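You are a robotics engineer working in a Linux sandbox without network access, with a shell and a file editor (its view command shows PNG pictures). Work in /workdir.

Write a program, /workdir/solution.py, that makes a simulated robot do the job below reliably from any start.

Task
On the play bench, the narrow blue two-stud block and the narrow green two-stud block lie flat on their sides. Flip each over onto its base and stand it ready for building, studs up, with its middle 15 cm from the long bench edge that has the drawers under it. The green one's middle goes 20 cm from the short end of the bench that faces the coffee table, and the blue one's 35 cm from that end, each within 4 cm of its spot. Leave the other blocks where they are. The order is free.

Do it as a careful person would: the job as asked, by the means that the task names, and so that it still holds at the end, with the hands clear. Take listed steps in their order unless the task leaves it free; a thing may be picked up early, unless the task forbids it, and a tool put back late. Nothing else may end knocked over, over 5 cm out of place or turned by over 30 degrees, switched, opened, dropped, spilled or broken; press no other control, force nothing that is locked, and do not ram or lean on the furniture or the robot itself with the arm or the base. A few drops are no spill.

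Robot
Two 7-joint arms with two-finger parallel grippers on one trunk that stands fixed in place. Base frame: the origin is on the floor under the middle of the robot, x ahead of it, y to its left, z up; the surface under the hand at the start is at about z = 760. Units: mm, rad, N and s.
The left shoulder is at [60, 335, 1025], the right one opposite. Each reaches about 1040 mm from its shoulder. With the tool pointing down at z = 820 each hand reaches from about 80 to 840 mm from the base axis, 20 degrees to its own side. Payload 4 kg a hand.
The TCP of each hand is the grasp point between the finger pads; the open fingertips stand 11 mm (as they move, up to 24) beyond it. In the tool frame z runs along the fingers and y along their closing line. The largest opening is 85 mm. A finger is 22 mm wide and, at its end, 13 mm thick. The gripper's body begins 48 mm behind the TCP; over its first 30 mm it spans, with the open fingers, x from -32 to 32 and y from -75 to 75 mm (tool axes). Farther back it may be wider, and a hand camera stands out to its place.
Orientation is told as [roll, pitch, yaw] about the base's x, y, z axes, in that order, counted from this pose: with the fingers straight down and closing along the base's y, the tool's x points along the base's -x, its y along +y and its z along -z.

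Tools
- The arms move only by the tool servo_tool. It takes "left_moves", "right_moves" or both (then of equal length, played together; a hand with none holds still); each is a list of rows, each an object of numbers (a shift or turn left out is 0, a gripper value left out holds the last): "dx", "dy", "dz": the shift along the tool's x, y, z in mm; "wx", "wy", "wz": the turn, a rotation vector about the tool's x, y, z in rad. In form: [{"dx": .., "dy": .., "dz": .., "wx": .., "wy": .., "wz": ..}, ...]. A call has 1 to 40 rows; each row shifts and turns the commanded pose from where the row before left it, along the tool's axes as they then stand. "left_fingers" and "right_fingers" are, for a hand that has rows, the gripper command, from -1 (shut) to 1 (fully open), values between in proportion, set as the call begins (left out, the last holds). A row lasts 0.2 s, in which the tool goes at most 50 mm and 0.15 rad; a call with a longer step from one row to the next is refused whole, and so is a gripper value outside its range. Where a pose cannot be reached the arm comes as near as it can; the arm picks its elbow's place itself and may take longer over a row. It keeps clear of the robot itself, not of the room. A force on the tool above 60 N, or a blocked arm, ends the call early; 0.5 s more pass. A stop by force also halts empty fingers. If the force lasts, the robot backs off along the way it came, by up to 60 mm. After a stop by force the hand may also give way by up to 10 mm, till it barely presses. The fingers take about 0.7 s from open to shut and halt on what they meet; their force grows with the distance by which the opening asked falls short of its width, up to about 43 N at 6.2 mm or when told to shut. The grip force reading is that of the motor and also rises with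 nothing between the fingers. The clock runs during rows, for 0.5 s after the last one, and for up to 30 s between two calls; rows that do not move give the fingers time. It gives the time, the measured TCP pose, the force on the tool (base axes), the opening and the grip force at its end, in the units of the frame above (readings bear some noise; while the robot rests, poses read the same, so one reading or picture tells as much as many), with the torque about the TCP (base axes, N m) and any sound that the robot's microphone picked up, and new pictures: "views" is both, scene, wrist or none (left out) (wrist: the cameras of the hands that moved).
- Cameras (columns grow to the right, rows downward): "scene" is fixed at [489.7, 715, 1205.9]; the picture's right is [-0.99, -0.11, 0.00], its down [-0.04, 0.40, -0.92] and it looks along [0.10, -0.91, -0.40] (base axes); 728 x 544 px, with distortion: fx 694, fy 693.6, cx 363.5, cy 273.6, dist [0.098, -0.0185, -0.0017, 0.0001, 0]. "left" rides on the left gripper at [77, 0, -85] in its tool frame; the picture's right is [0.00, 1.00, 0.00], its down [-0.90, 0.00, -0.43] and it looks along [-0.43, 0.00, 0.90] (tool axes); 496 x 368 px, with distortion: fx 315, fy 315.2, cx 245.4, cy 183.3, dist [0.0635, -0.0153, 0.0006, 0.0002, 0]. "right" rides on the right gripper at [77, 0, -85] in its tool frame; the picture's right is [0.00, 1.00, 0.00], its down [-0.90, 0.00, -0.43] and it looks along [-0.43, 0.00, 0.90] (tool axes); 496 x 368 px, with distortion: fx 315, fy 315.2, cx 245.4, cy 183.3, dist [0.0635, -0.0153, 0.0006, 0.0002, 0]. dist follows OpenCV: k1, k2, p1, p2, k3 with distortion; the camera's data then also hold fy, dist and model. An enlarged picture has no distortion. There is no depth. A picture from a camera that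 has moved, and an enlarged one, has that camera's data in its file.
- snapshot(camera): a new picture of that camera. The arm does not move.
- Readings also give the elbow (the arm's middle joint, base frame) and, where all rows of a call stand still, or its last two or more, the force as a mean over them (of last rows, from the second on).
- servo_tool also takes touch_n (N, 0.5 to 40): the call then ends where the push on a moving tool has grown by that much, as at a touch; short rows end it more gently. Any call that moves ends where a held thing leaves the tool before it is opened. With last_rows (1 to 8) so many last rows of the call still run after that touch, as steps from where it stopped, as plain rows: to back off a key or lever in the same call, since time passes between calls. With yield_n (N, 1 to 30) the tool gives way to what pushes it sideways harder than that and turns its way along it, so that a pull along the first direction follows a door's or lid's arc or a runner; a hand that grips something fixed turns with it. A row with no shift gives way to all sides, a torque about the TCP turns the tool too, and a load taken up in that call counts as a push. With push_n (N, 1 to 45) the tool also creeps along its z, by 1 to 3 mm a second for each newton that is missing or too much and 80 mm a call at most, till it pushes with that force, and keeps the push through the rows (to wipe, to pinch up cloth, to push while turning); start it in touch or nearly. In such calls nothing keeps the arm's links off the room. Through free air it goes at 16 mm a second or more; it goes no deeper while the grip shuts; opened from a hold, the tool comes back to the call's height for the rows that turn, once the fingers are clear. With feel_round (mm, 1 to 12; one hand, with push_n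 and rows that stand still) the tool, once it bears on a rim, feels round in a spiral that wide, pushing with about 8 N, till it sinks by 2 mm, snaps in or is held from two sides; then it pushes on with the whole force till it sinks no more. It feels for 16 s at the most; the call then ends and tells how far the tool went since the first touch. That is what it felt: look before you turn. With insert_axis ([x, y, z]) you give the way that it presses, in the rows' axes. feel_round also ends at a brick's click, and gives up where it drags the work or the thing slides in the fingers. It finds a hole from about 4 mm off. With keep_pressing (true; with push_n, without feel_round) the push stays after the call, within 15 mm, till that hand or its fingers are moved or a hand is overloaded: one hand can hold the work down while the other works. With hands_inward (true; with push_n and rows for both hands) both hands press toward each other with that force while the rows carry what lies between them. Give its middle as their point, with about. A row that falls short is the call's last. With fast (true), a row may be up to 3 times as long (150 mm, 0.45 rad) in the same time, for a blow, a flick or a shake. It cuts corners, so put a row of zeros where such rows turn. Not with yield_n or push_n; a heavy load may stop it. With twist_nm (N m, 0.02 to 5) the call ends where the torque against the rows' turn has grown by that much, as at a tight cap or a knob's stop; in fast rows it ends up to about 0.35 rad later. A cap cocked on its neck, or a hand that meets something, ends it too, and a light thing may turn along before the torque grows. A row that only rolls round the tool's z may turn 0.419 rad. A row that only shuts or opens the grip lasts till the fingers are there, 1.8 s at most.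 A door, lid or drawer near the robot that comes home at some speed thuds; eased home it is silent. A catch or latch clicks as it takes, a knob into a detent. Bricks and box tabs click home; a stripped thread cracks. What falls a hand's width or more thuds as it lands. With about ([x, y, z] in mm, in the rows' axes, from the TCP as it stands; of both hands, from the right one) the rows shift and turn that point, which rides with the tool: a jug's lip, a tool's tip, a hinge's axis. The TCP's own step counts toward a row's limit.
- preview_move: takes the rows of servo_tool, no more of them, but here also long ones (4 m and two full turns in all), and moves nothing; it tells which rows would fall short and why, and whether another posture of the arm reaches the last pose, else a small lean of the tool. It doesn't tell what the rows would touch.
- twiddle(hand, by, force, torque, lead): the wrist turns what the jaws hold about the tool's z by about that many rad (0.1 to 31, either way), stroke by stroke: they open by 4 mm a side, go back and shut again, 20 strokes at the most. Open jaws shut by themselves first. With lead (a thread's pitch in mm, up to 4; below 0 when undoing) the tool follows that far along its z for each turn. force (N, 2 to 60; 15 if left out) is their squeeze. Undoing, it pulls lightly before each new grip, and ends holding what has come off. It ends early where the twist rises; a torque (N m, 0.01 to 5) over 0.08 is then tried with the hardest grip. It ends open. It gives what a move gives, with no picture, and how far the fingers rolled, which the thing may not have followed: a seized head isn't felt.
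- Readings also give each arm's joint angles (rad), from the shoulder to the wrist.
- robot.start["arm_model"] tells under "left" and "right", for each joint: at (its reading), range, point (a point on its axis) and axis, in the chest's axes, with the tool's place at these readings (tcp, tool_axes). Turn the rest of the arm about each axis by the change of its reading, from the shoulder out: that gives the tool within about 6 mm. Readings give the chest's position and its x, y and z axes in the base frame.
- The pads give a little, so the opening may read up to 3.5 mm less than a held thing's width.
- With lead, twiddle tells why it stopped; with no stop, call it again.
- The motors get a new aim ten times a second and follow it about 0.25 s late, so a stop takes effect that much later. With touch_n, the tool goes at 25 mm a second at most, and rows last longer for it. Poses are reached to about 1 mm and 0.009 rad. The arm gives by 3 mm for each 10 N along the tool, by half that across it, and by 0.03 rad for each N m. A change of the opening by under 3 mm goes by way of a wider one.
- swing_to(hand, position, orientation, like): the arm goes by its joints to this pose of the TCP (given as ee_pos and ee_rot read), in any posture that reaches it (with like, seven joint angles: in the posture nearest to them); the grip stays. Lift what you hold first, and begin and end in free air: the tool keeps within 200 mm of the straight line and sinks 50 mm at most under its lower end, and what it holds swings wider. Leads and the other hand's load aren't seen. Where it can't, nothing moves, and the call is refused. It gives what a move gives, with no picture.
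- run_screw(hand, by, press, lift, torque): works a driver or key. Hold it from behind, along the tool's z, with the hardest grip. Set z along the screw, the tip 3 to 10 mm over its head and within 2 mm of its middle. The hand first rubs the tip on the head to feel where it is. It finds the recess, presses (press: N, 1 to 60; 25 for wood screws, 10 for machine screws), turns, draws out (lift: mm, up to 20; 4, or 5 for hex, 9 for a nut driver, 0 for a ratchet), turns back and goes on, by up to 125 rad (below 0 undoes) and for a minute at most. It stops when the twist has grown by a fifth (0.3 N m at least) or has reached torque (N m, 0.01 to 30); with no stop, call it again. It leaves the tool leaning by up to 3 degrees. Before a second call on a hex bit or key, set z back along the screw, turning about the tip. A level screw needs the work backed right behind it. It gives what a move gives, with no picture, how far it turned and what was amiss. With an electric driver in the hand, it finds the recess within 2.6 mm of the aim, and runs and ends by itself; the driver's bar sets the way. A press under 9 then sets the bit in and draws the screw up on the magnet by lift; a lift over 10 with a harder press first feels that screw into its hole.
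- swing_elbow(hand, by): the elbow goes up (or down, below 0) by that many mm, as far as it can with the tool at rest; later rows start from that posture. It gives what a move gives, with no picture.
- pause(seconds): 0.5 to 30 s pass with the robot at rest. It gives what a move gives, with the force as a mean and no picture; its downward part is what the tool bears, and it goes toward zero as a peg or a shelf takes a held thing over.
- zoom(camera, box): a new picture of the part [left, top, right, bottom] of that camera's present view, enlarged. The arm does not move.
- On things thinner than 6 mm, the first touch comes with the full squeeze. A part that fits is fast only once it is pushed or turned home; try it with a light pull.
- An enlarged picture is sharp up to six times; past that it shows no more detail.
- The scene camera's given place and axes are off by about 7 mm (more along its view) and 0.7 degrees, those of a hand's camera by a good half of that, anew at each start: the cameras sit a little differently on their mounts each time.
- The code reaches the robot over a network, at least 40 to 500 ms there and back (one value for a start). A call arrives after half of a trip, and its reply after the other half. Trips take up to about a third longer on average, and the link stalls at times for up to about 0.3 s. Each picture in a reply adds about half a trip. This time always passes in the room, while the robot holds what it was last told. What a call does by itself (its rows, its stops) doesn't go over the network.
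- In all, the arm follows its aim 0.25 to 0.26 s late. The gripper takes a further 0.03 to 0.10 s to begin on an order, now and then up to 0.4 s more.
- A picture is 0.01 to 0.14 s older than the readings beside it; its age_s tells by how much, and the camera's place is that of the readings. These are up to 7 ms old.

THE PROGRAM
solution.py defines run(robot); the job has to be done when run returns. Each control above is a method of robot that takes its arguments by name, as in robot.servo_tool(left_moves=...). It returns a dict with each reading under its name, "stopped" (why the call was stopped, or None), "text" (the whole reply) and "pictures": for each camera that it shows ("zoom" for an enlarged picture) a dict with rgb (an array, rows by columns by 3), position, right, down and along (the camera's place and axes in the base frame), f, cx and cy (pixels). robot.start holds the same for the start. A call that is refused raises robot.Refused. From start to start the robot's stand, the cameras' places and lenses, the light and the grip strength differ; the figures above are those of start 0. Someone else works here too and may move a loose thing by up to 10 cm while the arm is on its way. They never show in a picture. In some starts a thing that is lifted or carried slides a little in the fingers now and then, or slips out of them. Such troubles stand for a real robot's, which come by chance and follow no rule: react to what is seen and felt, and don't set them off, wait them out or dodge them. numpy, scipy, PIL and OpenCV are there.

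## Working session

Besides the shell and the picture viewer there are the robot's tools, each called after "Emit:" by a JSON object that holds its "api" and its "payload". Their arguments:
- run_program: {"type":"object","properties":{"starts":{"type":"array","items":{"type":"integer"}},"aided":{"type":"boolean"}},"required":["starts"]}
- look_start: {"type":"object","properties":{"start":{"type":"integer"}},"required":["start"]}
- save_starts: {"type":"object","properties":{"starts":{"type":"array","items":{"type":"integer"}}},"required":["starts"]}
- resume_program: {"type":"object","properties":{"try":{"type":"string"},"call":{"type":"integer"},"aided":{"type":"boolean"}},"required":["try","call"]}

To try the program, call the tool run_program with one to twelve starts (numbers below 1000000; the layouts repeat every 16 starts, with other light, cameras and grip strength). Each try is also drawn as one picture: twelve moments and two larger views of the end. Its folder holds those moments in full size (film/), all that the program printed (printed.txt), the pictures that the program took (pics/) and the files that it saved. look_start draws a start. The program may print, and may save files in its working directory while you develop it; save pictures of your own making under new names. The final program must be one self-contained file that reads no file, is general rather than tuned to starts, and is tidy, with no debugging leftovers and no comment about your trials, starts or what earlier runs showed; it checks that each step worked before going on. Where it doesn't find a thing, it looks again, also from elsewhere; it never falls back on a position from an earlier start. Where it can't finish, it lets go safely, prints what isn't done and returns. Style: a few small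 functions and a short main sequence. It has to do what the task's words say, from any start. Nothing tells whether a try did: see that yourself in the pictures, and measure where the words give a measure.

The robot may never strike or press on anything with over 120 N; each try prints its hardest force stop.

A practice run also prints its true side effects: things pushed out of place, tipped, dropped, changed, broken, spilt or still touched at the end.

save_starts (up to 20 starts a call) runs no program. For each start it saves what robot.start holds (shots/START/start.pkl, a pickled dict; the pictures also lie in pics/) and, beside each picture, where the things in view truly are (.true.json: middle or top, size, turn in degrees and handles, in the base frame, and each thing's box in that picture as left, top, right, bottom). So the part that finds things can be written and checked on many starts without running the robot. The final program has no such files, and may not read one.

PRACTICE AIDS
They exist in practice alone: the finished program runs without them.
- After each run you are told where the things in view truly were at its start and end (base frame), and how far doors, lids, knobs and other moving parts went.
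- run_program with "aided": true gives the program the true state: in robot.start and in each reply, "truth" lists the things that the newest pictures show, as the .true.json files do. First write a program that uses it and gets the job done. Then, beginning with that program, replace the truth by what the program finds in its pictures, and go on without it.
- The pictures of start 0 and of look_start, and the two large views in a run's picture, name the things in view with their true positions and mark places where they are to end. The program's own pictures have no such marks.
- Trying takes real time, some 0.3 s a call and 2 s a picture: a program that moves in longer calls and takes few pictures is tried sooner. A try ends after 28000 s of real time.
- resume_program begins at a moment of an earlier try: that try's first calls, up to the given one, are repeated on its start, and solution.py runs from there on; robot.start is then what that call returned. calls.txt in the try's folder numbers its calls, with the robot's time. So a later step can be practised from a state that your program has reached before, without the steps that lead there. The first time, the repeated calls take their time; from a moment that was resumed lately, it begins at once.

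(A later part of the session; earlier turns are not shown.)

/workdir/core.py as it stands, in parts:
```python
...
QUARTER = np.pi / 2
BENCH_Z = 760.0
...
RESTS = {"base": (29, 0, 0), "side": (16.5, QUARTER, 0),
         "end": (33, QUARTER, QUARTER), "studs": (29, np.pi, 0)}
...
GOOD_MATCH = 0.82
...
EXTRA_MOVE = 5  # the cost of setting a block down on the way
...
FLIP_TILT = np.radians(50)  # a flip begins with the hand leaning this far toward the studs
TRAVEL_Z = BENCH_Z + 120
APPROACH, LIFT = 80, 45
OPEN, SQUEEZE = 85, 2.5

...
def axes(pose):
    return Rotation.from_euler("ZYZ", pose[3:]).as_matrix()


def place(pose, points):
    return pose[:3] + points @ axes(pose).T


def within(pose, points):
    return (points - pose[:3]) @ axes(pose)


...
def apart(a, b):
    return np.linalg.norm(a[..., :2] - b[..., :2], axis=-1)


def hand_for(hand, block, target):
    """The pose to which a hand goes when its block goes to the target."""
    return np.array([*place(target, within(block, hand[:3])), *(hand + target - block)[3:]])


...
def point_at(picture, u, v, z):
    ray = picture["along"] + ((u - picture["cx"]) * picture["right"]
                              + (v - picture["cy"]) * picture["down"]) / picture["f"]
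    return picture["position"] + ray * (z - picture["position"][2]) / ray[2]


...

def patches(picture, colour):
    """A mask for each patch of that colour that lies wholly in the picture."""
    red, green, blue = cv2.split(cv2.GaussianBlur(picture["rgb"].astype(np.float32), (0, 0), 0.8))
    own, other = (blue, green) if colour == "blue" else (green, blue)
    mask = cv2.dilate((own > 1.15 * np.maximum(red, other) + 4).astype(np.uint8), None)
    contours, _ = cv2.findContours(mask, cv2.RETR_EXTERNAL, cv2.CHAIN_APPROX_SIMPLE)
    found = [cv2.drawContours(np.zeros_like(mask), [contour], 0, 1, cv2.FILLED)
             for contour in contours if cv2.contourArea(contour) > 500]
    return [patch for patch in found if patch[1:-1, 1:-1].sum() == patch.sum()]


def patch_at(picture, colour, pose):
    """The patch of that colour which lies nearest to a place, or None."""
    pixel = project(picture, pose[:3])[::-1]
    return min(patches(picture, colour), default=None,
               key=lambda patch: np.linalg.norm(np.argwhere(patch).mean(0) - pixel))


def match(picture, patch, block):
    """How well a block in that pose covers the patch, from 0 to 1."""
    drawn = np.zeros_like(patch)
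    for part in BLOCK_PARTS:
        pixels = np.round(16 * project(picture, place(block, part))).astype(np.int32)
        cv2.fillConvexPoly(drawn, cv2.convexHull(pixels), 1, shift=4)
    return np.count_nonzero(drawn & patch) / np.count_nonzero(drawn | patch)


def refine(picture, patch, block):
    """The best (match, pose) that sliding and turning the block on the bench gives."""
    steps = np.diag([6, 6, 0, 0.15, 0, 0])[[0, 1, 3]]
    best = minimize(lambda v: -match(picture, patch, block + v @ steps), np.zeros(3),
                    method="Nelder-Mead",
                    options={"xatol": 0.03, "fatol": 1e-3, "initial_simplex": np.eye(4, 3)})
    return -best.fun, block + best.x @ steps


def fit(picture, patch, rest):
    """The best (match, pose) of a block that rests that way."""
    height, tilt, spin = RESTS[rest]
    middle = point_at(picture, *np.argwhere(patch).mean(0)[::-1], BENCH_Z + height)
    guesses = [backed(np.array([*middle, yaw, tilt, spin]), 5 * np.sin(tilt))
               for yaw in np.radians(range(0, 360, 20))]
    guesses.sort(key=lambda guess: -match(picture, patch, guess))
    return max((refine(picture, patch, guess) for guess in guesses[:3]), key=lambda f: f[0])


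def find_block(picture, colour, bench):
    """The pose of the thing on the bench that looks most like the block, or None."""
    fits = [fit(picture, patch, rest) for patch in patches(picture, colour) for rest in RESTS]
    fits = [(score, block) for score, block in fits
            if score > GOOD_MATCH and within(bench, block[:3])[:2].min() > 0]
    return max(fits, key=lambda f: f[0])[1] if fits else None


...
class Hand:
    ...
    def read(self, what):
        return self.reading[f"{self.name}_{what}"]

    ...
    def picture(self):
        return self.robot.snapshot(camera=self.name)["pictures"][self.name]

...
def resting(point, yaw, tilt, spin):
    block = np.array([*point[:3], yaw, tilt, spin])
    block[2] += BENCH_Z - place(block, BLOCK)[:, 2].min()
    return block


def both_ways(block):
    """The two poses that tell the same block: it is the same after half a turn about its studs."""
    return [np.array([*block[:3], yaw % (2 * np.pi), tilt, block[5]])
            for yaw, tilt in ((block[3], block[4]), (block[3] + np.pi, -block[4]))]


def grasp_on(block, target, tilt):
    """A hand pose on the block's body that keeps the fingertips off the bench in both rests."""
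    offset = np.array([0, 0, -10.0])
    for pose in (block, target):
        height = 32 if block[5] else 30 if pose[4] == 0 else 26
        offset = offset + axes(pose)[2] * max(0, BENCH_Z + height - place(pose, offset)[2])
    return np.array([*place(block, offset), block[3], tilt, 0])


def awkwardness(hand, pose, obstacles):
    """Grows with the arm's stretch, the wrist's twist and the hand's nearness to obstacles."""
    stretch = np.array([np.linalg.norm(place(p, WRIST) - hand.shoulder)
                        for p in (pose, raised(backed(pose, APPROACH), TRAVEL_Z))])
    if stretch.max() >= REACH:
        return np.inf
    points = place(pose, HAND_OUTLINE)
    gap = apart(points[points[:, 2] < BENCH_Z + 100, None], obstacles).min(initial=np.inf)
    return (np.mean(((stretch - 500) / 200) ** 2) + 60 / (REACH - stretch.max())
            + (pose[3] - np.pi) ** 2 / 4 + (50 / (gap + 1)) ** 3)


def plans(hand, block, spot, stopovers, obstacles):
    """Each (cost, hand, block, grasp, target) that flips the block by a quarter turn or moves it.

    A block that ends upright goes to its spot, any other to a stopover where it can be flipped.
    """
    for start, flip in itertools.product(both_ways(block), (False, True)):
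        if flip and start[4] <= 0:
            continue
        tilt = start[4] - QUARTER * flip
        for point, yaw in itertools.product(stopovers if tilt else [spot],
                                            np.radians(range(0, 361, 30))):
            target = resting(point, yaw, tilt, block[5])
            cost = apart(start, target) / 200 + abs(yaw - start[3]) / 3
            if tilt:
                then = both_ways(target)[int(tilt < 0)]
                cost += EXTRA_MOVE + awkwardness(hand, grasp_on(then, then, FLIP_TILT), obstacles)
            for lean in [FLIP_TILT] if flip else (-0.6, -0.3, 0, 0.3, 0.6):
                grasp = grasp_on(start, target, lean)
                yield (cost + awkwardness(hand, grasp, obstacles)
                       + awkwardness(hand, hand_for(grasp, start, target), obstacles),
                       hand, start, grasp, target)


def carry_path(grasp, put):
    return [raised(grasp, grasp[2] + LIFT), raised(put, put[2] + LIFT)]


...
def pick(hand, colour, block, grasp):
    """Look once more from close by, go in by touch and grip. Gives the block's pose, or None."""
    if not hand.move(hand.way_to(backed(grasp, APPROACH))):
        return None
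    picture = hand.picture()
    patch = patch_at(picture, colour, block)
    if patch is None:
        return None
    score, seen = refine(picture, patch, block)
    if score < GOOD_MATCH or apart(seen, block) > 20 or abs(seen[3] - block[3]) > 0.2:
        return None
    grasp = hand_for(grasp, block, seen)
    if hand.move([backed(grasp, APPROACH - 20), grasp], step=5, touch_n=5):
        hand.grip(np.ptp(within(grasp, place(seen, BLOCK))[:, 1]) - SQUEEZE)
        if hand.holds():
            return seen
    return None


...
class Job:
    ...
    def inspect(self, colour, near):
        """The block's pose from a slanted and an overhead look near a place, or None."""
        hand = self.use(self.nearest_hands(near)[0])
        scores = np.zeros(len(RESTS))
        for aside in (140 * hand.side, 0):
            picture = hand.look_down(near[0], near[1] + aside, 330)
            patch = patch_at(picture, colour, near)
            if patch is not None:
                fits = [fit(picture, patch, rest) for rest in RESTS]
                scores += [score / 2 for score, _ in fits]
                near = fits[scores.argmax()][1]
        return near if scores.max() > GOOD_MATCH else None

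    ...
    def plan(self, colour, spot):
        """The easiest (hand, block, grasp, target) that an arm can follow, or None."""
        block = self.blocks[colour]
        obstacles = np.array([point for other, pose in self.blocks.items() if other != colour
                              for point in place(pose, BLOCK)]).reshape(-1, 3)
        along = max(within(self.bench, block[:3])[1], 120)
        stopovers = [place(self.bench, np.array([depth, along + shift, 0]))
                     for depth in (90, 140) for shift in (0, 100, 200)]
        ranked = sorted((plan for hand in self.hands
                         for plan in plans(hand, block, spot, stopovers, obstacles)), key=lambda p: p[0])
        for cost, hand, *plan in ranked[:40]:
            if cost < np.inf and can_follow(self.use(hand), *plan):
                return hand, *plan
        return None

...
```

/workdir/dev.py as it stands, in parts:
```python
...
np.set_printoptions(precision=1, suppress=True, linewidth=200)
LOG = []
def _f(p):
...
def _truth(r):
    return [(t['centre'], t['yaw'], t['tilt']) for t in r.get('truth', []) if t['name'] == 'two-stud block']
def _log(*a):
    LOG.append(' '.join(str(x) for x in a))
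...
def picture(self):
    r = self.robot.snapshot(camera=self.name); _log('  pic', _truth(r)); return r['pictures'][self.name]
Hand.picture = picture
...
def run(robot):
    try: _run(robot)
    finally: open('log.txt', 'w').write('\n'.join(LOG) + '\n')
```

```bash
cd /workdir && grep -E 'REFINE|PLAN|SEEN|HELD|unreach|grip 6|left the' runs/006_start*/log.txt | cut -c15-250; grep -A12 -m1 'HELD.*699' runs/006_start1/log.txt | head -0; grep -n 'SEEN blue None' runs/006_start1/log.txt | head -2
```

```text
0/log.txt:SEEN green [727 -239 776|180 90 0]
0/log.txt:PLAN ('right', ['[727 -239 776|180 90 0]', '[726 -239 786|180 50 0]', '[653 -147 789|90 0 0]'])
0/log.txt:  REFINE 0.931 [727 -239 776|180 90 0] -> [727 -240 776|179 90 0]
0/log.txt:  grip 63.50000000000006 12.0 [0.5, 0.0, -0.1] z 784.5 t=38.9 gap 65.6 j [ 0.5  0.9  0.4  1.9  0.  -0.5 -0.4] elb 1269 
0/log.txt:  HELD [652 -157 835|-90 40 180] [([664.0, 210.0, 776.0], -90.0, 90), ([652.0, -149.0, 835.0], -180.0, 1)]
0/log.txt:SEEN green [654 -147 789|90 0 0]
0/log.txt:SEEN blue [666 207 776|-0 90 0]
0/log.txt:PLAN ('left', ['[666 207 776|180 -90 0]', '[656 207 786|180 17 0]', '[593 207 776|270 -90 0]'])
0/log.txt:  REFINE 0.913 [666 207 776|180 -90 0] -> [666 207 776|180 -90 0]
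0/log.txt:  grip 63.499999999999986 6.9 [-0.4, 0.1, 0.3] z 785.7 t=79.3 gap 65.6 j [ 0.3  0.8  0.1  1.6  0.1  0.5 -0.3] elb 1312 
0/log.txt:  HELD [591 197 831|-89 17 359] [([591.0, 206.0, 821.0], 0.0, 90), ([653.0, -148.0, 789.0], -180.0, 0)]
0/log.txt:SEEN blue [592 205 776|90 90 0]
0/log.txt:PLAN ('left', ['[592 205 776|90 90 0]', '[592 206 786|90 50 0]', '[653 3 789|270 0 0]'])
0/log.txt:  REFINE 0.875 [592 205 776|90 90 0] -> [589 204 776|91 90 0]
0/log.txt:  grip 63.49999999999997 11.8 [0.0, -0.1, 0.8] z 786.2 t=111.9 gap 65.9 j [-0.6  1.2 -0.7  1.5 -0.3  0.8  2. ] elb 1197 
0/log.txt:  HELD [652 12 835|90 40 180] [([652.0, 2.0, 837.0], 180.0, 1), ([653.0, -148.0, 789.0], -180.0, 0)]
0/log.txt:SEEN blue [655 0 789|90 0 0]
0/log.txt:SEEN green [654 -147 789|90 0 0]
0/log.txt:SEEN blue [654 4 789|90 0 0]
1/log.txt:SEEN green [776 -285 776|180 90 0]
1/log.txt:PLAN ('right', ['[776 -285 776|180 90 0]', '[775 -285 786|180 50 0]', '[701 -194 789|60 0 0]'])
1/log.txt:  REFINE 0.974 [776 -285 776|180 90 0] -> [777 -286 776|180 90 0]
1/log.txt:  grip 63.500000000000014 10.6 [0.2, 0.5, 1.6] z 786.0 t=41.1 gap 65.7 j [ 0.2  1.   0.1  1.7 -0.  -0.4 -0.1] elb 1266 
1/log.txt:  HELD [696 -202 835|-120 40 180] [([714.0, 160.0, 776.0], -90.0, 90), ([701.0, -193.0, 836.0], 150.0, 1)]
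1/log.txt:SEEN green [701 -189 789|60 0 0]
1/log.txt:SEEN blue [719 158 776|-0 90 0]
1/log.txt:PLAN ('left', ['[719 158 776|180 -90 0]', '[709 158 786|180 17 0]', '[637 257 776|270 -90 0]'])
1/log.txt:  REFINE 0.849 [719 158 776|180 -90 0] -> [717 160 776|179 -90 0]
1/log.txt:  grip 63.5 5.7 [0.4, -0.6, 0.8] z 785.0 t=83.4 gap 65.9 j [ 0.3  0.9  0.   1.3  0.1  0.6 -0.4] elb 1278 
1/log.txt:  HELD [636 247 831|-89 17 359] [([637.0, 236.0, 776.0], 0.0, 90), ([701.0, -194.0, 789.0], 150.0, 0)]
1/log.txt:SEEN blue [641 237 776|90 90 0]
1/log.txt:PLAN ('left', ['[641 237 776|90 90 0]', '[641 238 786|90 50 0]', '[700 -44 789|300 0 0]'])
1/log.txt:  REFINE 0.853 [641 237 776|90 90 0] -> [637 231 776|92 90 0]
1/log.txt:  grip 63.500000000000085 6.8 [0.0, 0.9, 0.7] z 785.6 t=113.2 gap 66.5 j [-0.6  1.3 -0.8  1.3 -0.2  0.9  1.9] elb 1159 
1/log.txt:  move left [695 -36 835|300 -40 0] miss [-16.4  57.4  -1.   -3.5   4.2 -45.6] False t=119.0 gap 63.1 j [ 0.1  0.9 -0.1  1.4 -1.   0.6 -0.7] elb 1285 stopped in row 26 (left hand): the held thing left the tool; the commanded p
1/log.txt:  HELD [678 22 834|112 41 142] [([617.0, -85.0, 776.0], 151.0, 90), ([701.0, -194.0, 789.0], 150.0, 0)]
1/log.txt:SEEN blue None
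1/log.txt:SEEN blue [618 -80 776|62 90 0]
1/log.txt:PLAN ('left', ['[618 -80 776|62 90 0]', '[618 -79 786|62 50 0]', '[700 -44 789|300 0 0]'])
1/log.txt:  REFINE 0.849 [618 -80 776|62 90 0] -> [616 -87 776|65 90 0]
1/log.txt:  grip 63.50000000000003 7.8 [0.3, 0.1, -0.2] z 784.9 t=160.9 gap 66.9 j [ 0.1  1.4 -0.6  0.7 -0.2  1.2  1.8] elb 1097 
1/log.txt:  HELD [695 -35 836|120 40 180] [([699.0, -43.0, 837.0], 30.0, 3), ([701.0, -194.0, 789.0], 150.0, 0)]
1/log.txt:SEEN blue None
1/log.txt:SEEN blue None
1/log.txt:SEEN blue None
1/log.txt:SEEN blue None
1/log.txt:SEEN green [702 -189 789|60 0 0]
1/log.txt:SEEN blue None
1/log.txt:SEEN blue None
1/log.txt:SEEN blue None
1/log.txt:SEEN blue None
2/log.txt:SEEN green [780 -243 776|181 90 0]
2/log.txt:PLAN ('right', ['[780 -243 776|181 90 0]', '[779 -243 786|181 50 0]', '[703 -154 789|60 0 0]'])
2/log.txt:  REFINE 0.969 [780 -243 776|181 90 0] -> [779 -242 776|181 90 0]
2/log.txt:  grip 63.50000000000003 8.7 [-0.1, -0.6, 0.4] z 786.2 t=37.6 gap 65.6 j [ 0.3  1.   0.3  1.7  0.  -0.4 -0.3] elb 1261 
2/log.txt:  move right [698 -162 835|60 -40 0] miss [ 60.6 -61.8  -2.1 -26.2 -22.7  90.7] False t=39.8 gap 63.3 j [ 0.1  0.8 -0.1  1.7 -0.1 -0.1 -0.5] elb 1309 stopped in row 9 (right hand): the held thing left the tool; the commanded p
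2/log.txt:  HELD [758 -224 833|-169 44 320] [([714.0, 210.0, 776.0], -90.0, 90), ([814.0, -244.0, 776.0], -116.0, 90)]
2/log.txt:SEEN green [817 -246 776|155 90 0]
2/log.txt:PLAN ('right', ['[817 -246 776|155 90 0]', '[816 -246 786|155 50 0]', '[703 -154 789|60 0 0]'])
2/log.txt:  REFINE 0.958 [817 -246 776|155 90 0] -> [816 -248 776|155 90 0]
2/log.txt:  grip 63.499999999999986 17.1 [-0.5, -0.6, 0.1] z 785.6 t=57.5 gap 66.1 j [ 0.7  1.2  0.7  1.4  0.4  0.1 -1.4] elb 1181 
2/log.txt:  HELD [697 -162 835|-120 40 180] [([714.0, 210.0, 776.0], -90.0, 90), ([702.0, -152.0, 833.0], 150.0, 4)]
2/log.txt:SEEN green [704 -157 789|60 0 0]
2/log.txt:SEEN blue [714 209 776|-0 90 0]
2/log.txt:PLAN ('left', ['[714 209 776|180 -90 0]', '[704 209 786|180 17 0]', '[639 208 776|270 -90 0]'])
2/log.txt:  REFINE 0.974 [714 209 776|180 -90 0] -> [714 210 776|180 -90 0]
2/log.txt:  grip 63.499999999999986 7.5 [0.4, 0.0, 0.8] z 786.1 t=95.8 gap 65.7 j [ 0.2  0.9  0.   1.4  0.1  0.6 -0.3] elb 1283 
2/log.txt:  HELD [638 198 830|-89 17 359] [([639.0, 206.0, 809.0], 0.0, 105), ([701.0, -154.0, 789.0], 150.0, 0)]
2/log.txt:SEEN blue [638 197 776|90 90 0]
2/log.txt:PLAN ('left', ['[638 197 776|90 90 0]', '[638 198 786|90 50 0]', '[701 -4 789|300 0 0]'])
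2/log.txt:  REFINE 0.956 [638 197 776|90 90 0] -> [639 198 776|90 90 0]
2/log.txt:  grip 63.50000000000003 16.5 [-0.4, -0.3, 0.6] z 786.1 t=125.4 gap 65.6 j [-0.6  1.3 -0.8  1.3 -0.2  0.9  1.9] elb 1161 
2/log.txt:  HELD [697 5 835|120 40 180] [([703.0, -4.0, 833.0], -150.0, 4), ([701.0, -154.0, 789.0], 150.0, 0)]
2/log.txt:SEEN blue [700 -4 789|120 0 0]
2/log.txt:SEEN green [704 -157 789|62 0 0]
2/log.txt:SEEN blue [704 -6 789|121 0 0]
109:SEEN blue None
154:SEEN blue None
```

```bash
cd /workdir && sed -n 95,112p runs/006_start1/log.txt | cut -c1-160; sed -n 140,156p runs/006_start1/log.txt | cut -c1-160; ls runs/006_start1/pics | grep png | tr '\n' ' '; cat util.py | head -40
```

```text
  move left [636 232 786|92 50 0] miss [-2.3  0.  -0.9 -0.   0.1  0.2] True t=111.9 gap 85.3 j [-0.6  1.3 -0.8  1.3 -0.2  0.9  1.9] elb 1161 
  grip 63.500000000000085 6.8 [0.0, 0.9, 0.7] z 785.6 t=113.2 gap 66.5 j [-0.6  1.3 -0.8  1.3 -0.2  0.9  1.9] elb 1159 
  move left [695 -36 835|300 -40 0] miss [-16.4  57.4  -1.   -3.5   4.2 -45.6] False t=119.0 gap 63.1 j [ 0.1  0.9 -0.1  1.4 -1.   0.6 -0.7] elb 1285 stopped in
  HELD [678 22 834|112 41 142] [([617.0, -85.0, 776.0], 151.0, 90), ([701.0, -194.0, 789.0], 150.0, 0)]
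  grip 85 0.1 [-0.4, 0.3, 0.5] z 832.8 t=120.8 gap 85.3 j [ 0.1  0.9 -0.1  1.4 -1.   0.6 -0.7] elb 1284 
  move left [658 70 894|112 41 142] miss [ 0.2  1.6 -0.1  0.2 -0.  -0. ] True t=122.6 gap 85.3 j [ 0.1  0.8 -0.1  1.5 -0.9  0.7 -0.7] elb 1332 
  move left [647 162 979|180 25 0] miss [ 1.1  1.2 -1.2  0.1 -0.  -0.2] True t=126.9 gap 85.3 j [ 0.5  0.5  0.2  1.5  0.   0.7 -0.3] elb 1391 
  pic [([617.0, -85.0, 776.0], 151.0, 90), ([701.0, -194.0, 789.0], 150.0, 0)]
  move left [647 22 979|180 25 0] miss [ 2.   1.6 -0.3  0.1 -0.  -0.2] True t=129.7 gap 85.3 j [ 0.7  0.7  0.3  1.3  0.1  0.9 -0.6] elb 1360 
  pic [([617.0, -85.0, 776.0], 151.0, 90), ([701.0, -194.0, 789.0], 150.0, 0)]
    fit base 0.602 [626 -79 789|50 0 0]
    fit side 0.543 [620 -89 776|245 90 0]
    fit end 0.618 [626 -75 793|143 90 90]
    fit studs 0.577 [629 -74 789|43 180 0]
SEEN blue None
  park left [-0.6 -0.1  0.6 -0.1  0.1  0.2] t=133.6 gap 85.3 j [ 0.   0.1  0.1  1.7 -0.1  0.9  0.1] elb 1444 
  move right [589 -230 1119|180 25 0] miss [-1.  -0.3  0.1  0.  -0.   0. ] True t=135.8 gap 85.3 j [ 0.2  0.2 -0.1  1.4  0.1  1.  -0.3] elb 1436 
  pic [([617.0, -85.0, 776.0], 151.0, 90), ([701.0, -194.0, 789.0], 150.0, 0)]
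  grip 85 0.1 [0.1, -0.3, -0.2] z 786.4 t=176.2 gap 85.0 j [ 0.3  1.   0.   1.4 -1.2  0.5 -1.4] elb 1255 
  move left [669 10 847|120 40 180] miss [-0.4 -0.2  0.5  0.3  0.1  0.3] True t=178.3 gap 85.0 j [ 0.3  0.8  0.   1.5 -1.2  0.5 -1.4] elb 1308 
  move left [663 105 979|180 25 0] miss [-0.6 -1.6  0.4  0.3  0.2  0. ] True t=183.5 gap 85.0 j [ 0.6  0.6  0.3  1.4  0.   0.8 -0.4] elb 1373 
  pic [([699.0, -43.0, 789.0], 30.0, 0), ([701.0, -194.0, 789.0], 150.0, 0)]
    fit base 0.58 [703 -43 789|128 0 0]
    fit side 0.484 [702 -56 776|269 90 0]
    fit end 0.539 [704 -35 793|14 90 90]
    fit studs 0.535 [704 -38 789|134 180 0]
  move left [672 -43 979|180 25 0] miss [ 1.2 -1.7  1.   0.3  0.2  0.2] True t=186.6 gap 85.0 j [ 0.8  0.8  0.3  1.   0.1  1.  -0.6] elb 1312 
  pic [([699.0, -43.0, 789.0], 30.0, 0), ([701.0, -194.0, 789.0], 150.0, 0)]
    fit base 0.916 [703 -43 789|120 0 0]
    fit side 0.589 [698 -34 776|121 90 0]
    fit end 0.882 [704 -44 793|31 90 90]
    fit studs 0.795 [705 -44 789|122 180 0]
SEEN blue None
  park left [ 0.1  0.4  0.2 -0.  -0.3  0.2] t=190.6 gap 85.0 j [-0.   0.1  0.   1.7 -0.   0.9  0.1] elb 1445 
  move right [589 -230 1119|180 25 0] miss [ 1.   0.  -0.1 -0.3 -0.1 -0. ] True t=192.9 gap 85.3 j [ 0.2  0.2 -0.1  1.4  0.2  1.  -0.3] elb 1433 
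000_left.png 000_right.png 000_scene.png 005_right.png 009_left.png 013_right.png 015_right.png 019_right.png 025_right.png 032_right.png 034_right.png 038_left.png 041_left.png 044_left.png 050_left.png 055_left.png 057_left.png 061_left.png 067_left.png 073_left.png 075_left.png 079_right.png 081_right.png 083_right.png 088_left.png 094_left.png 100_left.png 102_left.png 106_right.png 109_left.png 112_left.png 114_left.png 117_right.png 121_left.png 123_left.png 125_left.png 129_right.png 132_left.png 134_left.png 137_left.png 140_right.png 142_right.png 145_right.png 148_left.png 150_left.png 152_left.png 156_right.png 159_left.png 161_left.png 164_left.png 167_right.png 170_left.png 173_left.png 175_left.png 178_right.png 181_left.png 184_left.png 186_left.png import numpy as np, cv2, pickle
from scipy.spatial.transform import Rotation as Ro
R0=np.diag([-1.,1,-1])
def pose(r,h): return np.array(r[h+'_ee_pos']), Ro.from_euler('xyz',r[h+'_ee_rot']).as_matrix()@R0
def project(pic,P):
    d=np.asarray(P,float)-pic['position']
    z=d@pic['along']; x=d@pic['right']/z; y=d@pic['down']/z
    k1,k2,p1,p2,k3=pic.get('dist',np.zeros(5))
    r2=x*x+y*y; s=1+k1*r2+k2*r2*r2+k3*r2**3
    u=x*s+2*p1*x*y+p2*(r2+2*x*x); v=y*s+p1*(r2+2*y*y)+2*p2*x*y
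    return np.stack([pic['f']*u+pic['cx'],pic.get('fy',pic['f'])*v+pic['cy']],-1)
```

```bash
cd /workdir && cat > sheet.py <<'E'
import sys,cv2,numpy as np
from core import patches
def sheet(files,col,out,cols=3,scale=0.85):
    ims=[]
    for f in files:
        im=cv2.imread(f)
        for p in patches({'rgb':im[...,::-1]},col):
            c,_=cv2.findContours(p,cv2.RETR_EXTERNAL,cv2.CHAIN_APPROX_NONE); cv2.drawContours(im,c,-1,(0,0,255),1)
        ims.append(cv2.resize(im,None,fx=scale,fy=scale,interpolation=cv2.INTER_AREA))
    while len(ims)%cols: ims.append(ims[0]*0)
    cv2.imwrite(out,np.vstack([np.hstack(ims[i:i+cols]) for i in range(0,len(ims),cols)]))
if __name__=='__main__': sheet(sys.argv[2:],sys.argv[1],'sheet.png')
E
python sheet.py blue runs/006_start1/pics/{041,044,061,073,100,102}_left.png
```

```text
(no output)
```

View /workdir/sheet.png

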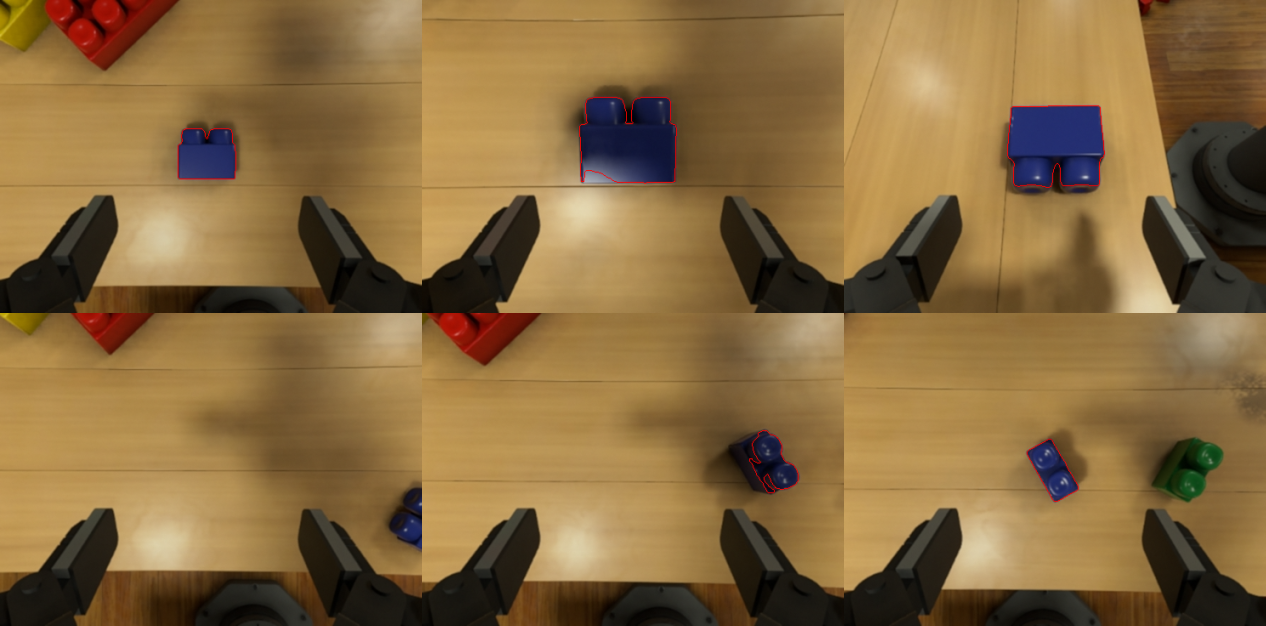

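```bash
cd /workdir && python - <<'E'
import cv2,numpy as np
im=cv2.imread('runs/006_start1/pics/100_left.png')[...,::-1]
np.set_printoptions(linewidth=220)
for y in (165,178,190): print([tuple(int(c) for c in im[y,x]) for x in range(352,404,4)])
im=cv2.imread('runs/006_start1/pics/044_left.png')[...,::-1]
print([tuple(int(c) for c in im[y,200]) for y in range(190,260,6)])
fs=['runs/006_start1/pics/100_left.png','runs/006_start1/pics/044_left.png','runs/005_start0/pics/063_left.png','runs/006_start1/pics/102_left.png','runs/006_start1/pics/081_right.png','runs/006_start2/pics/009_left.png']
import os
out=[]
for f in fs:
    if not os.path.exists(f): print('no',f); continue
    im=cv2.GaussianBlur(cv2.imread(f).astype(np.float32),(0,0),0.8); b,g,r=cv2.split(im)
    v=np.clip((b+8)/(r+8),0,1.5)/1.5
    out.append(cv2.resize(cv2.applyColorMap((v*255).astype(np.uint8),cv2.COLORMAP_JET),None,fx=.85,fy=.85))
while len(out)<6: out.append(out[0]*0)
cv2.imwrite('sheet.png',np.vstack([np.hstack(out[:3]),np.hstack(out[3:])]))
E
```

```text
[(61, 44, 21), (44, 30, 11), (30, 18, 5), (13, 7, 4), (15, 8, 11), (19, 13, 17), (24, 17, 20), (19, 15, 18), (15, 12, 17), (24, 18, 24), (19, 16, 26), (43, 45, 62), (23, 28, 59)]
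[(61, 43, 19), (56, 41, 19), (48, 34, 14), (43, 31, 13), (33, 23, 9), (17, 10, 7), (19, 13, 16), (23, 16, 19), (27, 19, 22), (21, 18, 23), (3, 3, 11), (3, 3, 12), (5, 5, 18)]
[(77, 57, 28), (73, 54, 27), (70, 51, 26), (65, 48, 23), (60, 44, 21), (54, 39, 17), (44, 32, 16), (19, 12, 14), (23, 16, 21), (27, 20, 24), (28, 23, 27), (16, 15, 28), (7, 6, 18)]
[(70, 74, 100), (91, 97, 121), (121, 126, 144), (145, 151, 165), (156, 156, 163), (161, 137, 101), (206, 187, 150), (216, 198, 160), (222, 206, 166), (224, 208, 168), (225, 209, 167), (223, 205, 162)]
no runs/006_start2/pics/009_left.png
```

View /workdir/sheet.png

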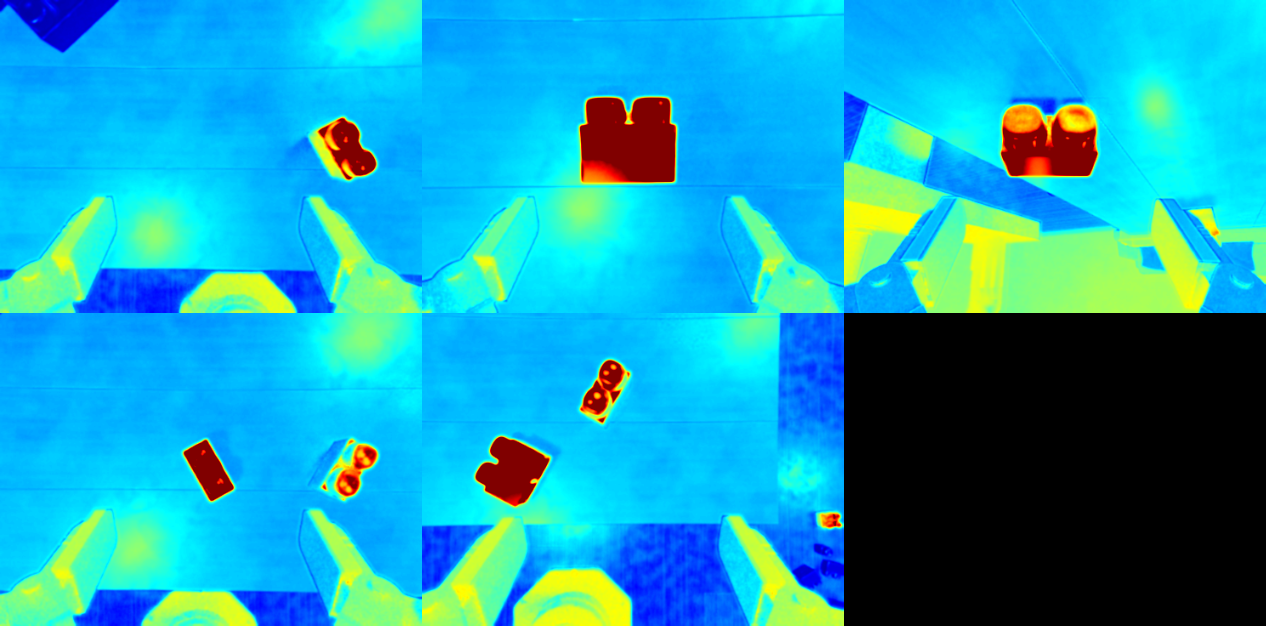

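```bash
cd /workdir && python - <<'E'
s=open('core.py').read()
def rep(a,b):
    global s
    assert s.count(a)==1,(a,s.count(a))
    s=s.replace(a,b)
def between(a,b,new):
    global s
    i=s.index(a); j=s.index(b,i); s=s[:i]+new+s[j:]
between('def patches(','def match(','''def patches(picture, colour):
    """Masks of the whole patches of that colour, each also with the shade and glare next to it."""
    red, green, blue = cv2.split(cv2.GaussianBlur(picture["rgb"].astype(np.float32), (0, 0), 0.8))
    own, other = (blue, green) if colour == "blue" else (green, blue)
    coloured = own > 1.15 * np.maximum(red, other) + 4
    for mask in (coloured, coloured | (red < blue + 12)):
        mask = cv2.dilate(mask.astype(np.uint8), None)
        for contour in cv2.findContours(mask, cv2.RETR_EXTERNAL, cv2.CHAIN_APPROX_SIMPLE)[0]:
            if cv2.contourArea(contour) > 500:
                patch = cv2.drawContours(np.zeros_like(mask), [contour], 0, 1, cv2.FILLED)
                if patch[1:-1, 1:-1].sum() == patch.sum() and coloured[patch > 0].mean() > 0.25:
                    yield patch


def middle_of(picture, patch, height=20):
    return point_at(picture, *np.argwhere(patch).mean(0)[::-1], BENCH_Z + height)


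def patches_near(picture, colour, point, radius):
    return [patch for patch in patches(picture, colour)
            if apart(middle_of(picture, patch), point) < radius]


def best(fits):
    return max(fits, key=lambda f: f[0], default=(0, None))


''')
rep('''    best = minimize(lambda v: -match(picture, patch, block + v @ steps), np.zeros(3),
                    method="Nelder-Mead",
                    options={"xatol": 0.03, "fatol": 1e-3, "initial_simplex": np.eye(4, 3)})
    return -best.fun, block + best.x @ steps
''','''    found = minimize(lambda v: -match(picture, patch, block + v @ steps), np.zeros(3),
                     method="Nelder-Mead",
                     options={"xatol": 0.03, "fatol": 1e-3, "initial_simplex": np.eye(4, 3)})
    return -found.fun, block + found.x @ steps
''')
rep('''    middle = point_at(picture, *np.argwhere(patch).mean(0)[::-1], BENCH_Z + height)
''','''    middle = middle_of(picture, patch, height)
''')
rep('''    return max((refine(picture, patch, guess) for guess in guesses[:3]), key=lambda f: f[0])
''','''    return best(refine(picture, patch, guess) for guess in guesses[:3])
''')
between('    fits = [fit(picture, patch, rest) for patch in patches','\n\n# ---','''    score, block = best(fit(picture, patch, rest) for patch in patches(picture, colour)
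                        if within(bench, middle_of(picture, patch))[:2].min() > 0 for rest in RESTS)
    return block if score > GOOD_MATCH else None
''')
between('    patch = patch_at(picture, colour, block)','    if score < GOOD','''    score, seen = best(refine(picture, patch, block)
                       for patch in patches_near(picture, colour, block, 40))
''')
between('            patch = patch_at(picture, colour, near)','        return near if','''            found = patches_near(picture, colour, near, 200)
            if found:
                fits = [best(fit(picture, patch, rest) for patch in found) for rest in RESTS]
                scores += [score / 2 for score, _ in fits]
                near = fits[scores.argmax()][1]
''')
between('def both_ways','def awkwardness','''def both_ways(block):
    """The two poses that tell the same block: it is the same after half a turn about its studs."""
    return [np.array([*block[:3], yaw % (2 * np.pi), tilt, block[5]])
            for yaw, tilt in ((block[3], block[4]), (block[3] + np.pi, -block[4]))]


def grasp_on(block, target, tilt, across=0):
    """A hand pose on the block that keeps the fingertips off the bench in both rests."""
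    offset = np.array([0, 0, 0 if across else -10.0])
    for pose in (block, target):
        height = 32 if block[5] else 30 if pose[4] == 0 else 26
        offset = offset + axes(pose)[2] * max(0, BENCH_Z + height - place(pose, offset)[2])
    return np.array([*place(block, offset), (block[3] + across) % (2 * np.pi), tilt, 0])


''')
between('def plans(','def carry_path','''def still_to_do(hand, target, obstacles):
    """The cost of the flip that a block needs after it has been set down like that."""
    if target[4] == 0:
        return 0
    block = max(both_ways(target), key=lambda way: way[4])
    return EXTRA_MOVE + awkwardness(hand, grasp_on(block, block, FLIP_TILT), obstacles)


def plans(hand, block, spot, stopovers, obstacles):
    """Each (cost, hand, block, grasp, target) that flips the block by a quarter turn or moves it.

    A block that ends upright goes to its spot, any other to a stopover.
    """
    for start, (flip, across) in itertools.product(both_ways(block), ((QUARTER, 0), (0, 0), (0, QUARTER))):
        if flip and start[4] <= 0:
            continue
        tilt = start[4] - flip
        grasps = [grasp_on(start, resting(spot, 0, tilt, start[5]), lean, across)
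                  for lean in ([FLIP_TILT] if flip else LEANS)]
        picks = [awkwardness(hand, grasp, obstacles) + 2 * across for grasp in grasps]
        for point, yaw in itertools.product(stopovers if tilt else [spot], np.radians(range(0, 361, 30))):
            turn = yaw - grasps[0][3]
            target = resting(point, start[3] + turn, tilt, start[5])
            rest = apart(start, target) / 200 + abs(turn) / 3 + still_to_do(hand, target, obstacles)
            for grasp, cost in zip(grasps, np.add(picks, rest)):
                if cost < np.inf:
                    put = hand_for(grasp, start, target)
                    yield cost + awkwardness(hand, put, obstacles), hand, start, grasp, target


''')
rep('APPROACH, LIFT = 80, 45','APPROACH, LIFT = 80, 25')
rep('OPEN, SQUEEZE = 85, 2.5','OPEN, SQUEEZE = 85, 3.5')
rep('TRAVEL_Z =','LEANS = (-0.7, -0.35, 0, 0.35, 0.7)\nTRAVEL_Z =')
rep('for depth in (90, 140)','for depth in (130, 180)')
open('core.py','w').write(s)
d=open('dev.py').read()
d=d.replace("_log('  pic', _truth(r)); return","_log('  pic', _truth(r)); DATA.append((r['pictures'][self.name], _truth(r), self.aim)); return").replace("LOG = []","LOG = []; DATA = []")
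d=d.replace("    finally: open('log.txt', 'w').write('\\n'.join(LOG) + '\\n')","    finally:\n        open('log.txt', 'w').write('\\n'.join(LOG) + '\\n')\n        import pickle; pickle.dump([({k: v for k, v in p.items()}, t, a) for p, t, a in DATA], open('data.pkl', 'wb'))")
open('dev.py','w').write(d)
E
python cover.py all; cat core.py dev.py > solution.py; python sheet.py blue runs/006_start1/pics/{041,044,061,100,102}_left.png runs/005_start0/pics/063_left.png
```

```text
(500, -350)
   right ['[726 -240 776|180 90 0]', '[725 -240 786|180 50 0]', '[650 -150 789|90 0 0]', '[650 -160 790|90 -40 0]']
   left ['[664 210 776|180 -90 0]', '[654 210 786|180 20 0]', '[630 210 776|270 -90 0]', '[630 200 786|270 20 0]']
   left ['[630 210 776|90 90 0]', '[630 211 786|90 50 0]', '[650 0 789|270 0 0]', '[650 10 790|270 -40 0]']
2.2817840576171875
(550, -350)
   right ['[776 -240 776|180 90 0]', '[775 -240 786|180 50 0]', '[700 -150 789|60 0 0]', '[695 -158 790|60 -40 0]']
   left ['[714 210 776|180 -90 0]', '[704 210 786|180 0 0]', '[680 210 776|300 -90 0]', '[685 201 786|300 0 0]']
   left ['[680 210 776|120 90 0]', '[680 211 786|120 50 0]', '[700 0 789|300 0 0]', '[695 8 790|300 -40 0]']
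1.4344346523284912
(550, -400)
   right ['[776 -290 776|180 90 0]', '[775 -290 786|180 50 0]', '[700 -200 789|60 0 0]', '[695 -208 790|60 -40 0]']
   left ['[714 160 776|180 -90 0]', '[704 160 786|180 20 0]', '[680 260 776|270 -90 0]', '[680 250 786|270 20 0]']
   left ['[680 260 776|90 90 0]', '[680 261 786|90 50 0]', '[700 -50 789|300 0 0]', '[695 -42 790|300 -40 0]']
1.7824633121490479
(550, -400) green 226 110 222211111222
(550, -400) green 310 110 222221111222
(550, -400) green 150 200 222111111122
(550, -400) blue 164 560 222111111122
(550, -400) blue 255 500 222211111222
(550, -400) blue 70 560 222111111122
(550, -400) blue 150 350 222111122222
(550, -400) blue 190 310 222111222222
```

View /workdir/sheet.png

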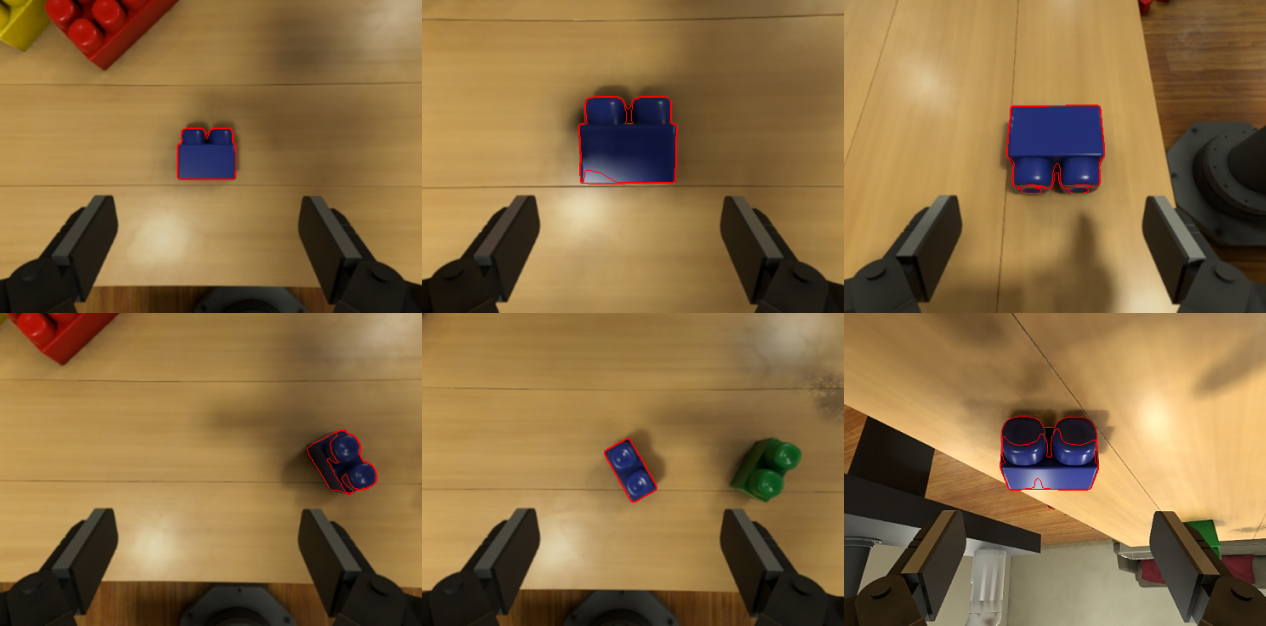

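Emit:
{"api": "run_program", "payload": {"starts": [1,2,3,4,5,6,7,8,9,10], "aided": true}}

```text
start 1: the program ran to its end; ended at 183 s after 81 calls; force stops 0; side effects: none; picture: runs/007_start1/film.png
truly, at the start (base frame, mm): two-stud block middle [714.0, 160.0, 776.0], turned -90.0 degrees; two-stud block middle [776.0, -290.0, 776.0], turned -90.0 degrees
truly, at the end (base frame, mm): two-stud block middle [694.0, -30.0, 789.0], turned -150.0 degrees; two-stud block middle [700.0, -194.0, 789.0], turned 150.0 degrees; square block middle [882.0, 384.0, 789.0], turned -42.0 degrees
The green block stands on its spot.
The blue block stands on its spot.

start 2: the program ran to its end; ended at 184 s after 93 calls; force stops 0; side effects: none; picture: runs/007_start2/film.png
truly, at the start (base frame, mm): two-stud block middle [714.0, 210.0, 776.0], turned -90.0 degrees; two-stud block middle [776.0, -240.0, 776.0], turned -90.0 degrees
truly, at the end (base frame, mm): two-stud block middle [705.0, -9.0, 789.0], turned -151.0 degrees; two-stud block middle [704.0, -153.0, 789.0], turned 150.0 degrees; eight-stud block middle [883.0, 310.0, 789.0], turned -47.0 degrees
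The green block stands on its spot.
The blue block stands on its spot.

start 3: the program ran to its end; ended at 142 s after 68 calls; force stops 0; side effects: none; picture: runs/007_start3/film.png
truly, at the start (base frame, mm): two-stud block middle [664.0, 210.0, 776.0], turned -90.0 degrees; two-stud block middle [726.0, -240.0, 776.0], turned -90.0 degrees; eight-stud block middle [833.0, 310.0, 789.0], turned -47.0 degrees
truly, at the end (base frame, mm): two-stud block middle [646.0, -1.0, 789.0], turned -180.0 degrees; two-stud block middle [646.0, -151.0, 789.0], turned -180.0 degrees; eight-stud block middle [833.0, 310.0, 789.0], turned -47.0 degrees; square block middle [832.0, 434.0, 789.0], turned -42.0 degrees
The green block stands on its spot.
The blue block stands on its spot.

start 4: the program ran to its end; ended at 143 s after 68 calls; force stops 0; side effects: none; picture: runs/007_start4/film.png
truly, at the start (base frame, mm): two-stud block middle [714.0, 160.0, 776.0], turned -90.0 degrees; two-stud block middle [776.0, -290.0, 776.0], turned -90.0 degrees
truly, at the end (base frame, mm): two-stud block middle [699.0, -53.0, 789.0], turned -150.0 degrees; two-stud block middle [698.0, -203.0, 789.0], turned 150.0 degrees; square block middle [882.0, 384.0, 789.0], turned -42.0 degrees
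The green block stands on its spot.
The blue block stands on its spot.

start 5: the program ran to its end; ended at 147 s after 68 calls; force stops 0; side effects: none; picture: runs/007_start5/film.png
truly, at the start (base frame, mm): two-stud block middle [714.0, 210.0, 776.0], turned -90.0 degrees; two-stud block middle [776.0, -240.0, 776.0], turned -90.0 degrees
truly, at the end (base frame, mm): two-stud block middle [705.0, -5.0, 789.0], turned -150.0 degrees; two-stud block middle [704.0, -155.0, 789.0], turned 150.0 degrees; eight-stud block middle [883.0, 310.0, 789.0], turned -47.0 degrees
The green block stands on its spot.
The blue block stands on its spot.

start 6: the program ran to its end; ended at 270 s after 113 calls; force stops 0; side effects: none; picture: runs/007_start6/film.png
truly, at the start (base frame, mm): two-stud block middle [664.0, 210.0, 776.0], turned -90.0 degrees; two-stud block middle [726.0, -240.0, 776.0], turned -90.0 degrees; eight-stud block middle [833.0, 310.0, 789.0], turned -47.0 degrees; right bench drawer middle [723.0, 25.0, 632.0], slid to 0.0 (shut 0.0, open 360.0)
truly, at the end (base frame, mm): two-stud block middle [651.0, 7.0, 789.0], turned 180.0 degrees; two-stud block middle [651.0, -152.0, 789.0], turned 30.0 degrees; eight-stud block middle [833.0, 310.0, 789.0], turned -47.0 degrees; square block middle [832.0, 434.0, 789.0], turned -42.0 degrees
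truly, parts that move: right bench drawer slides from 0 (shut) to 360 (open) mm: 0 at the start, 0 to 0 on the way, 0 at the end
The green block stands on its spot.
The blue block stands on its spot.

start 7: the program ran to its end; ended at 175 s after 83 calls; force stops 0; side effects: none; picture: runs/007_start7/film.png
truly, at the start (base frame, mm): two-stud block middle [714.0, 160.0, 776.0], turned -90.0 degrees; two-stud block middle [776.0, -290.0, 776.0], turned -90.0 degrees; eight-stud block middle [883.0, 260.0, 789.0], turned -47.0 degrees
truly, at the end (base frame, mm): two-stud block middle [701.0, -51.0, 789.0], turned -150.0 degrees; two-stud block middle [700.0, -201.0, 789.0], turned 150.0 degrees; square block middle [882.0, 384.0, 789.0], turned -42.0 degrees
The green block stands on its spot.
The blue block stands on its spot.

start 8: the program ran to its end; ended at 138 s after 68 calls; force stops 0; side effects: none; picture: runs/007_start8/film.png
truly, at the start (base frame, mm): two-stud block middle [714.0, 210.0, 776.0], turned -90.0 degrees; two-stud block middle [776.0, -240.0, 776.0], turned -90.0 degrees
truly, at the end (base frame, mm): two-stud block middle [702.0, -9.0, 789.0], turned -150.0 degrees; two-stud block middle [700.0, -159.0, 789.0], turned 150.0 degrees; eight-stud block middle [883.0, 310.0, 789.0], turned -47.0 degrees
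The green block stands on its spot.
The blue block stands on its spot.

start 9: the program ran to its end; ended at 572 s after 297 calls; force stops 0; side effects: none; picture: runs/007_start9/film.png
truly, at the start (base frame, mm): two-stud block middle [664.0, 210.0, 776.0], turned -90.0 degrees; two-stud block middle [726.0, -240.0, 776.0], turned -90.0 degrees; eight-stud block middle [833.0, 310.0, 789.0], turned -47.0 degrees
truly, at the end (base frame, mm): two-stud block middle [626.0, -2.0, 789.0], turned -150.0 degrees; two-stud block middle [624.0, -155.0, 789.0], turned -174.0 degrees; eight-stud block middle [833.0, 310.0, 789.0], turned -47.0 degrees; square block middle [832.0, 434.0, 789.0], turned -42.0 degrees
truly, parts that move: right bench drawer slides from 0 (shut) to 360 (open) mm: 0 at the start, 0 to 0 on the way, 0 at the end; middle bench drawer slides from 0 (shut) to 360 (open) mm: 0 at the start, 0 to 0 on the way, 0 at the end
Not done: the green block could not be brought upright onto its spot.
The blue block stands on its spot.

start 10: the program ran to its end; ended at 143 s after 68 calls; force stops 0; side effects: none; picture: runs/007_start10/film.png
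truly, at the start (base frame, mm): two-stud block middle [714.0, 160.0, 776.0], turned -90.0 degrees; two-stud block middle [776.0, -290.0, 776.0], turned -90.0 degrees
truly, at the end (base frame, mm): two-stud block middle [697.0, -52.0, 789.0], turned -150.0 degrees; two-stud block middle [694.0, -199.0, 789.0], turned 151.0 degrees
The green block stands on its spot.
The blue block stands on its spot.
```

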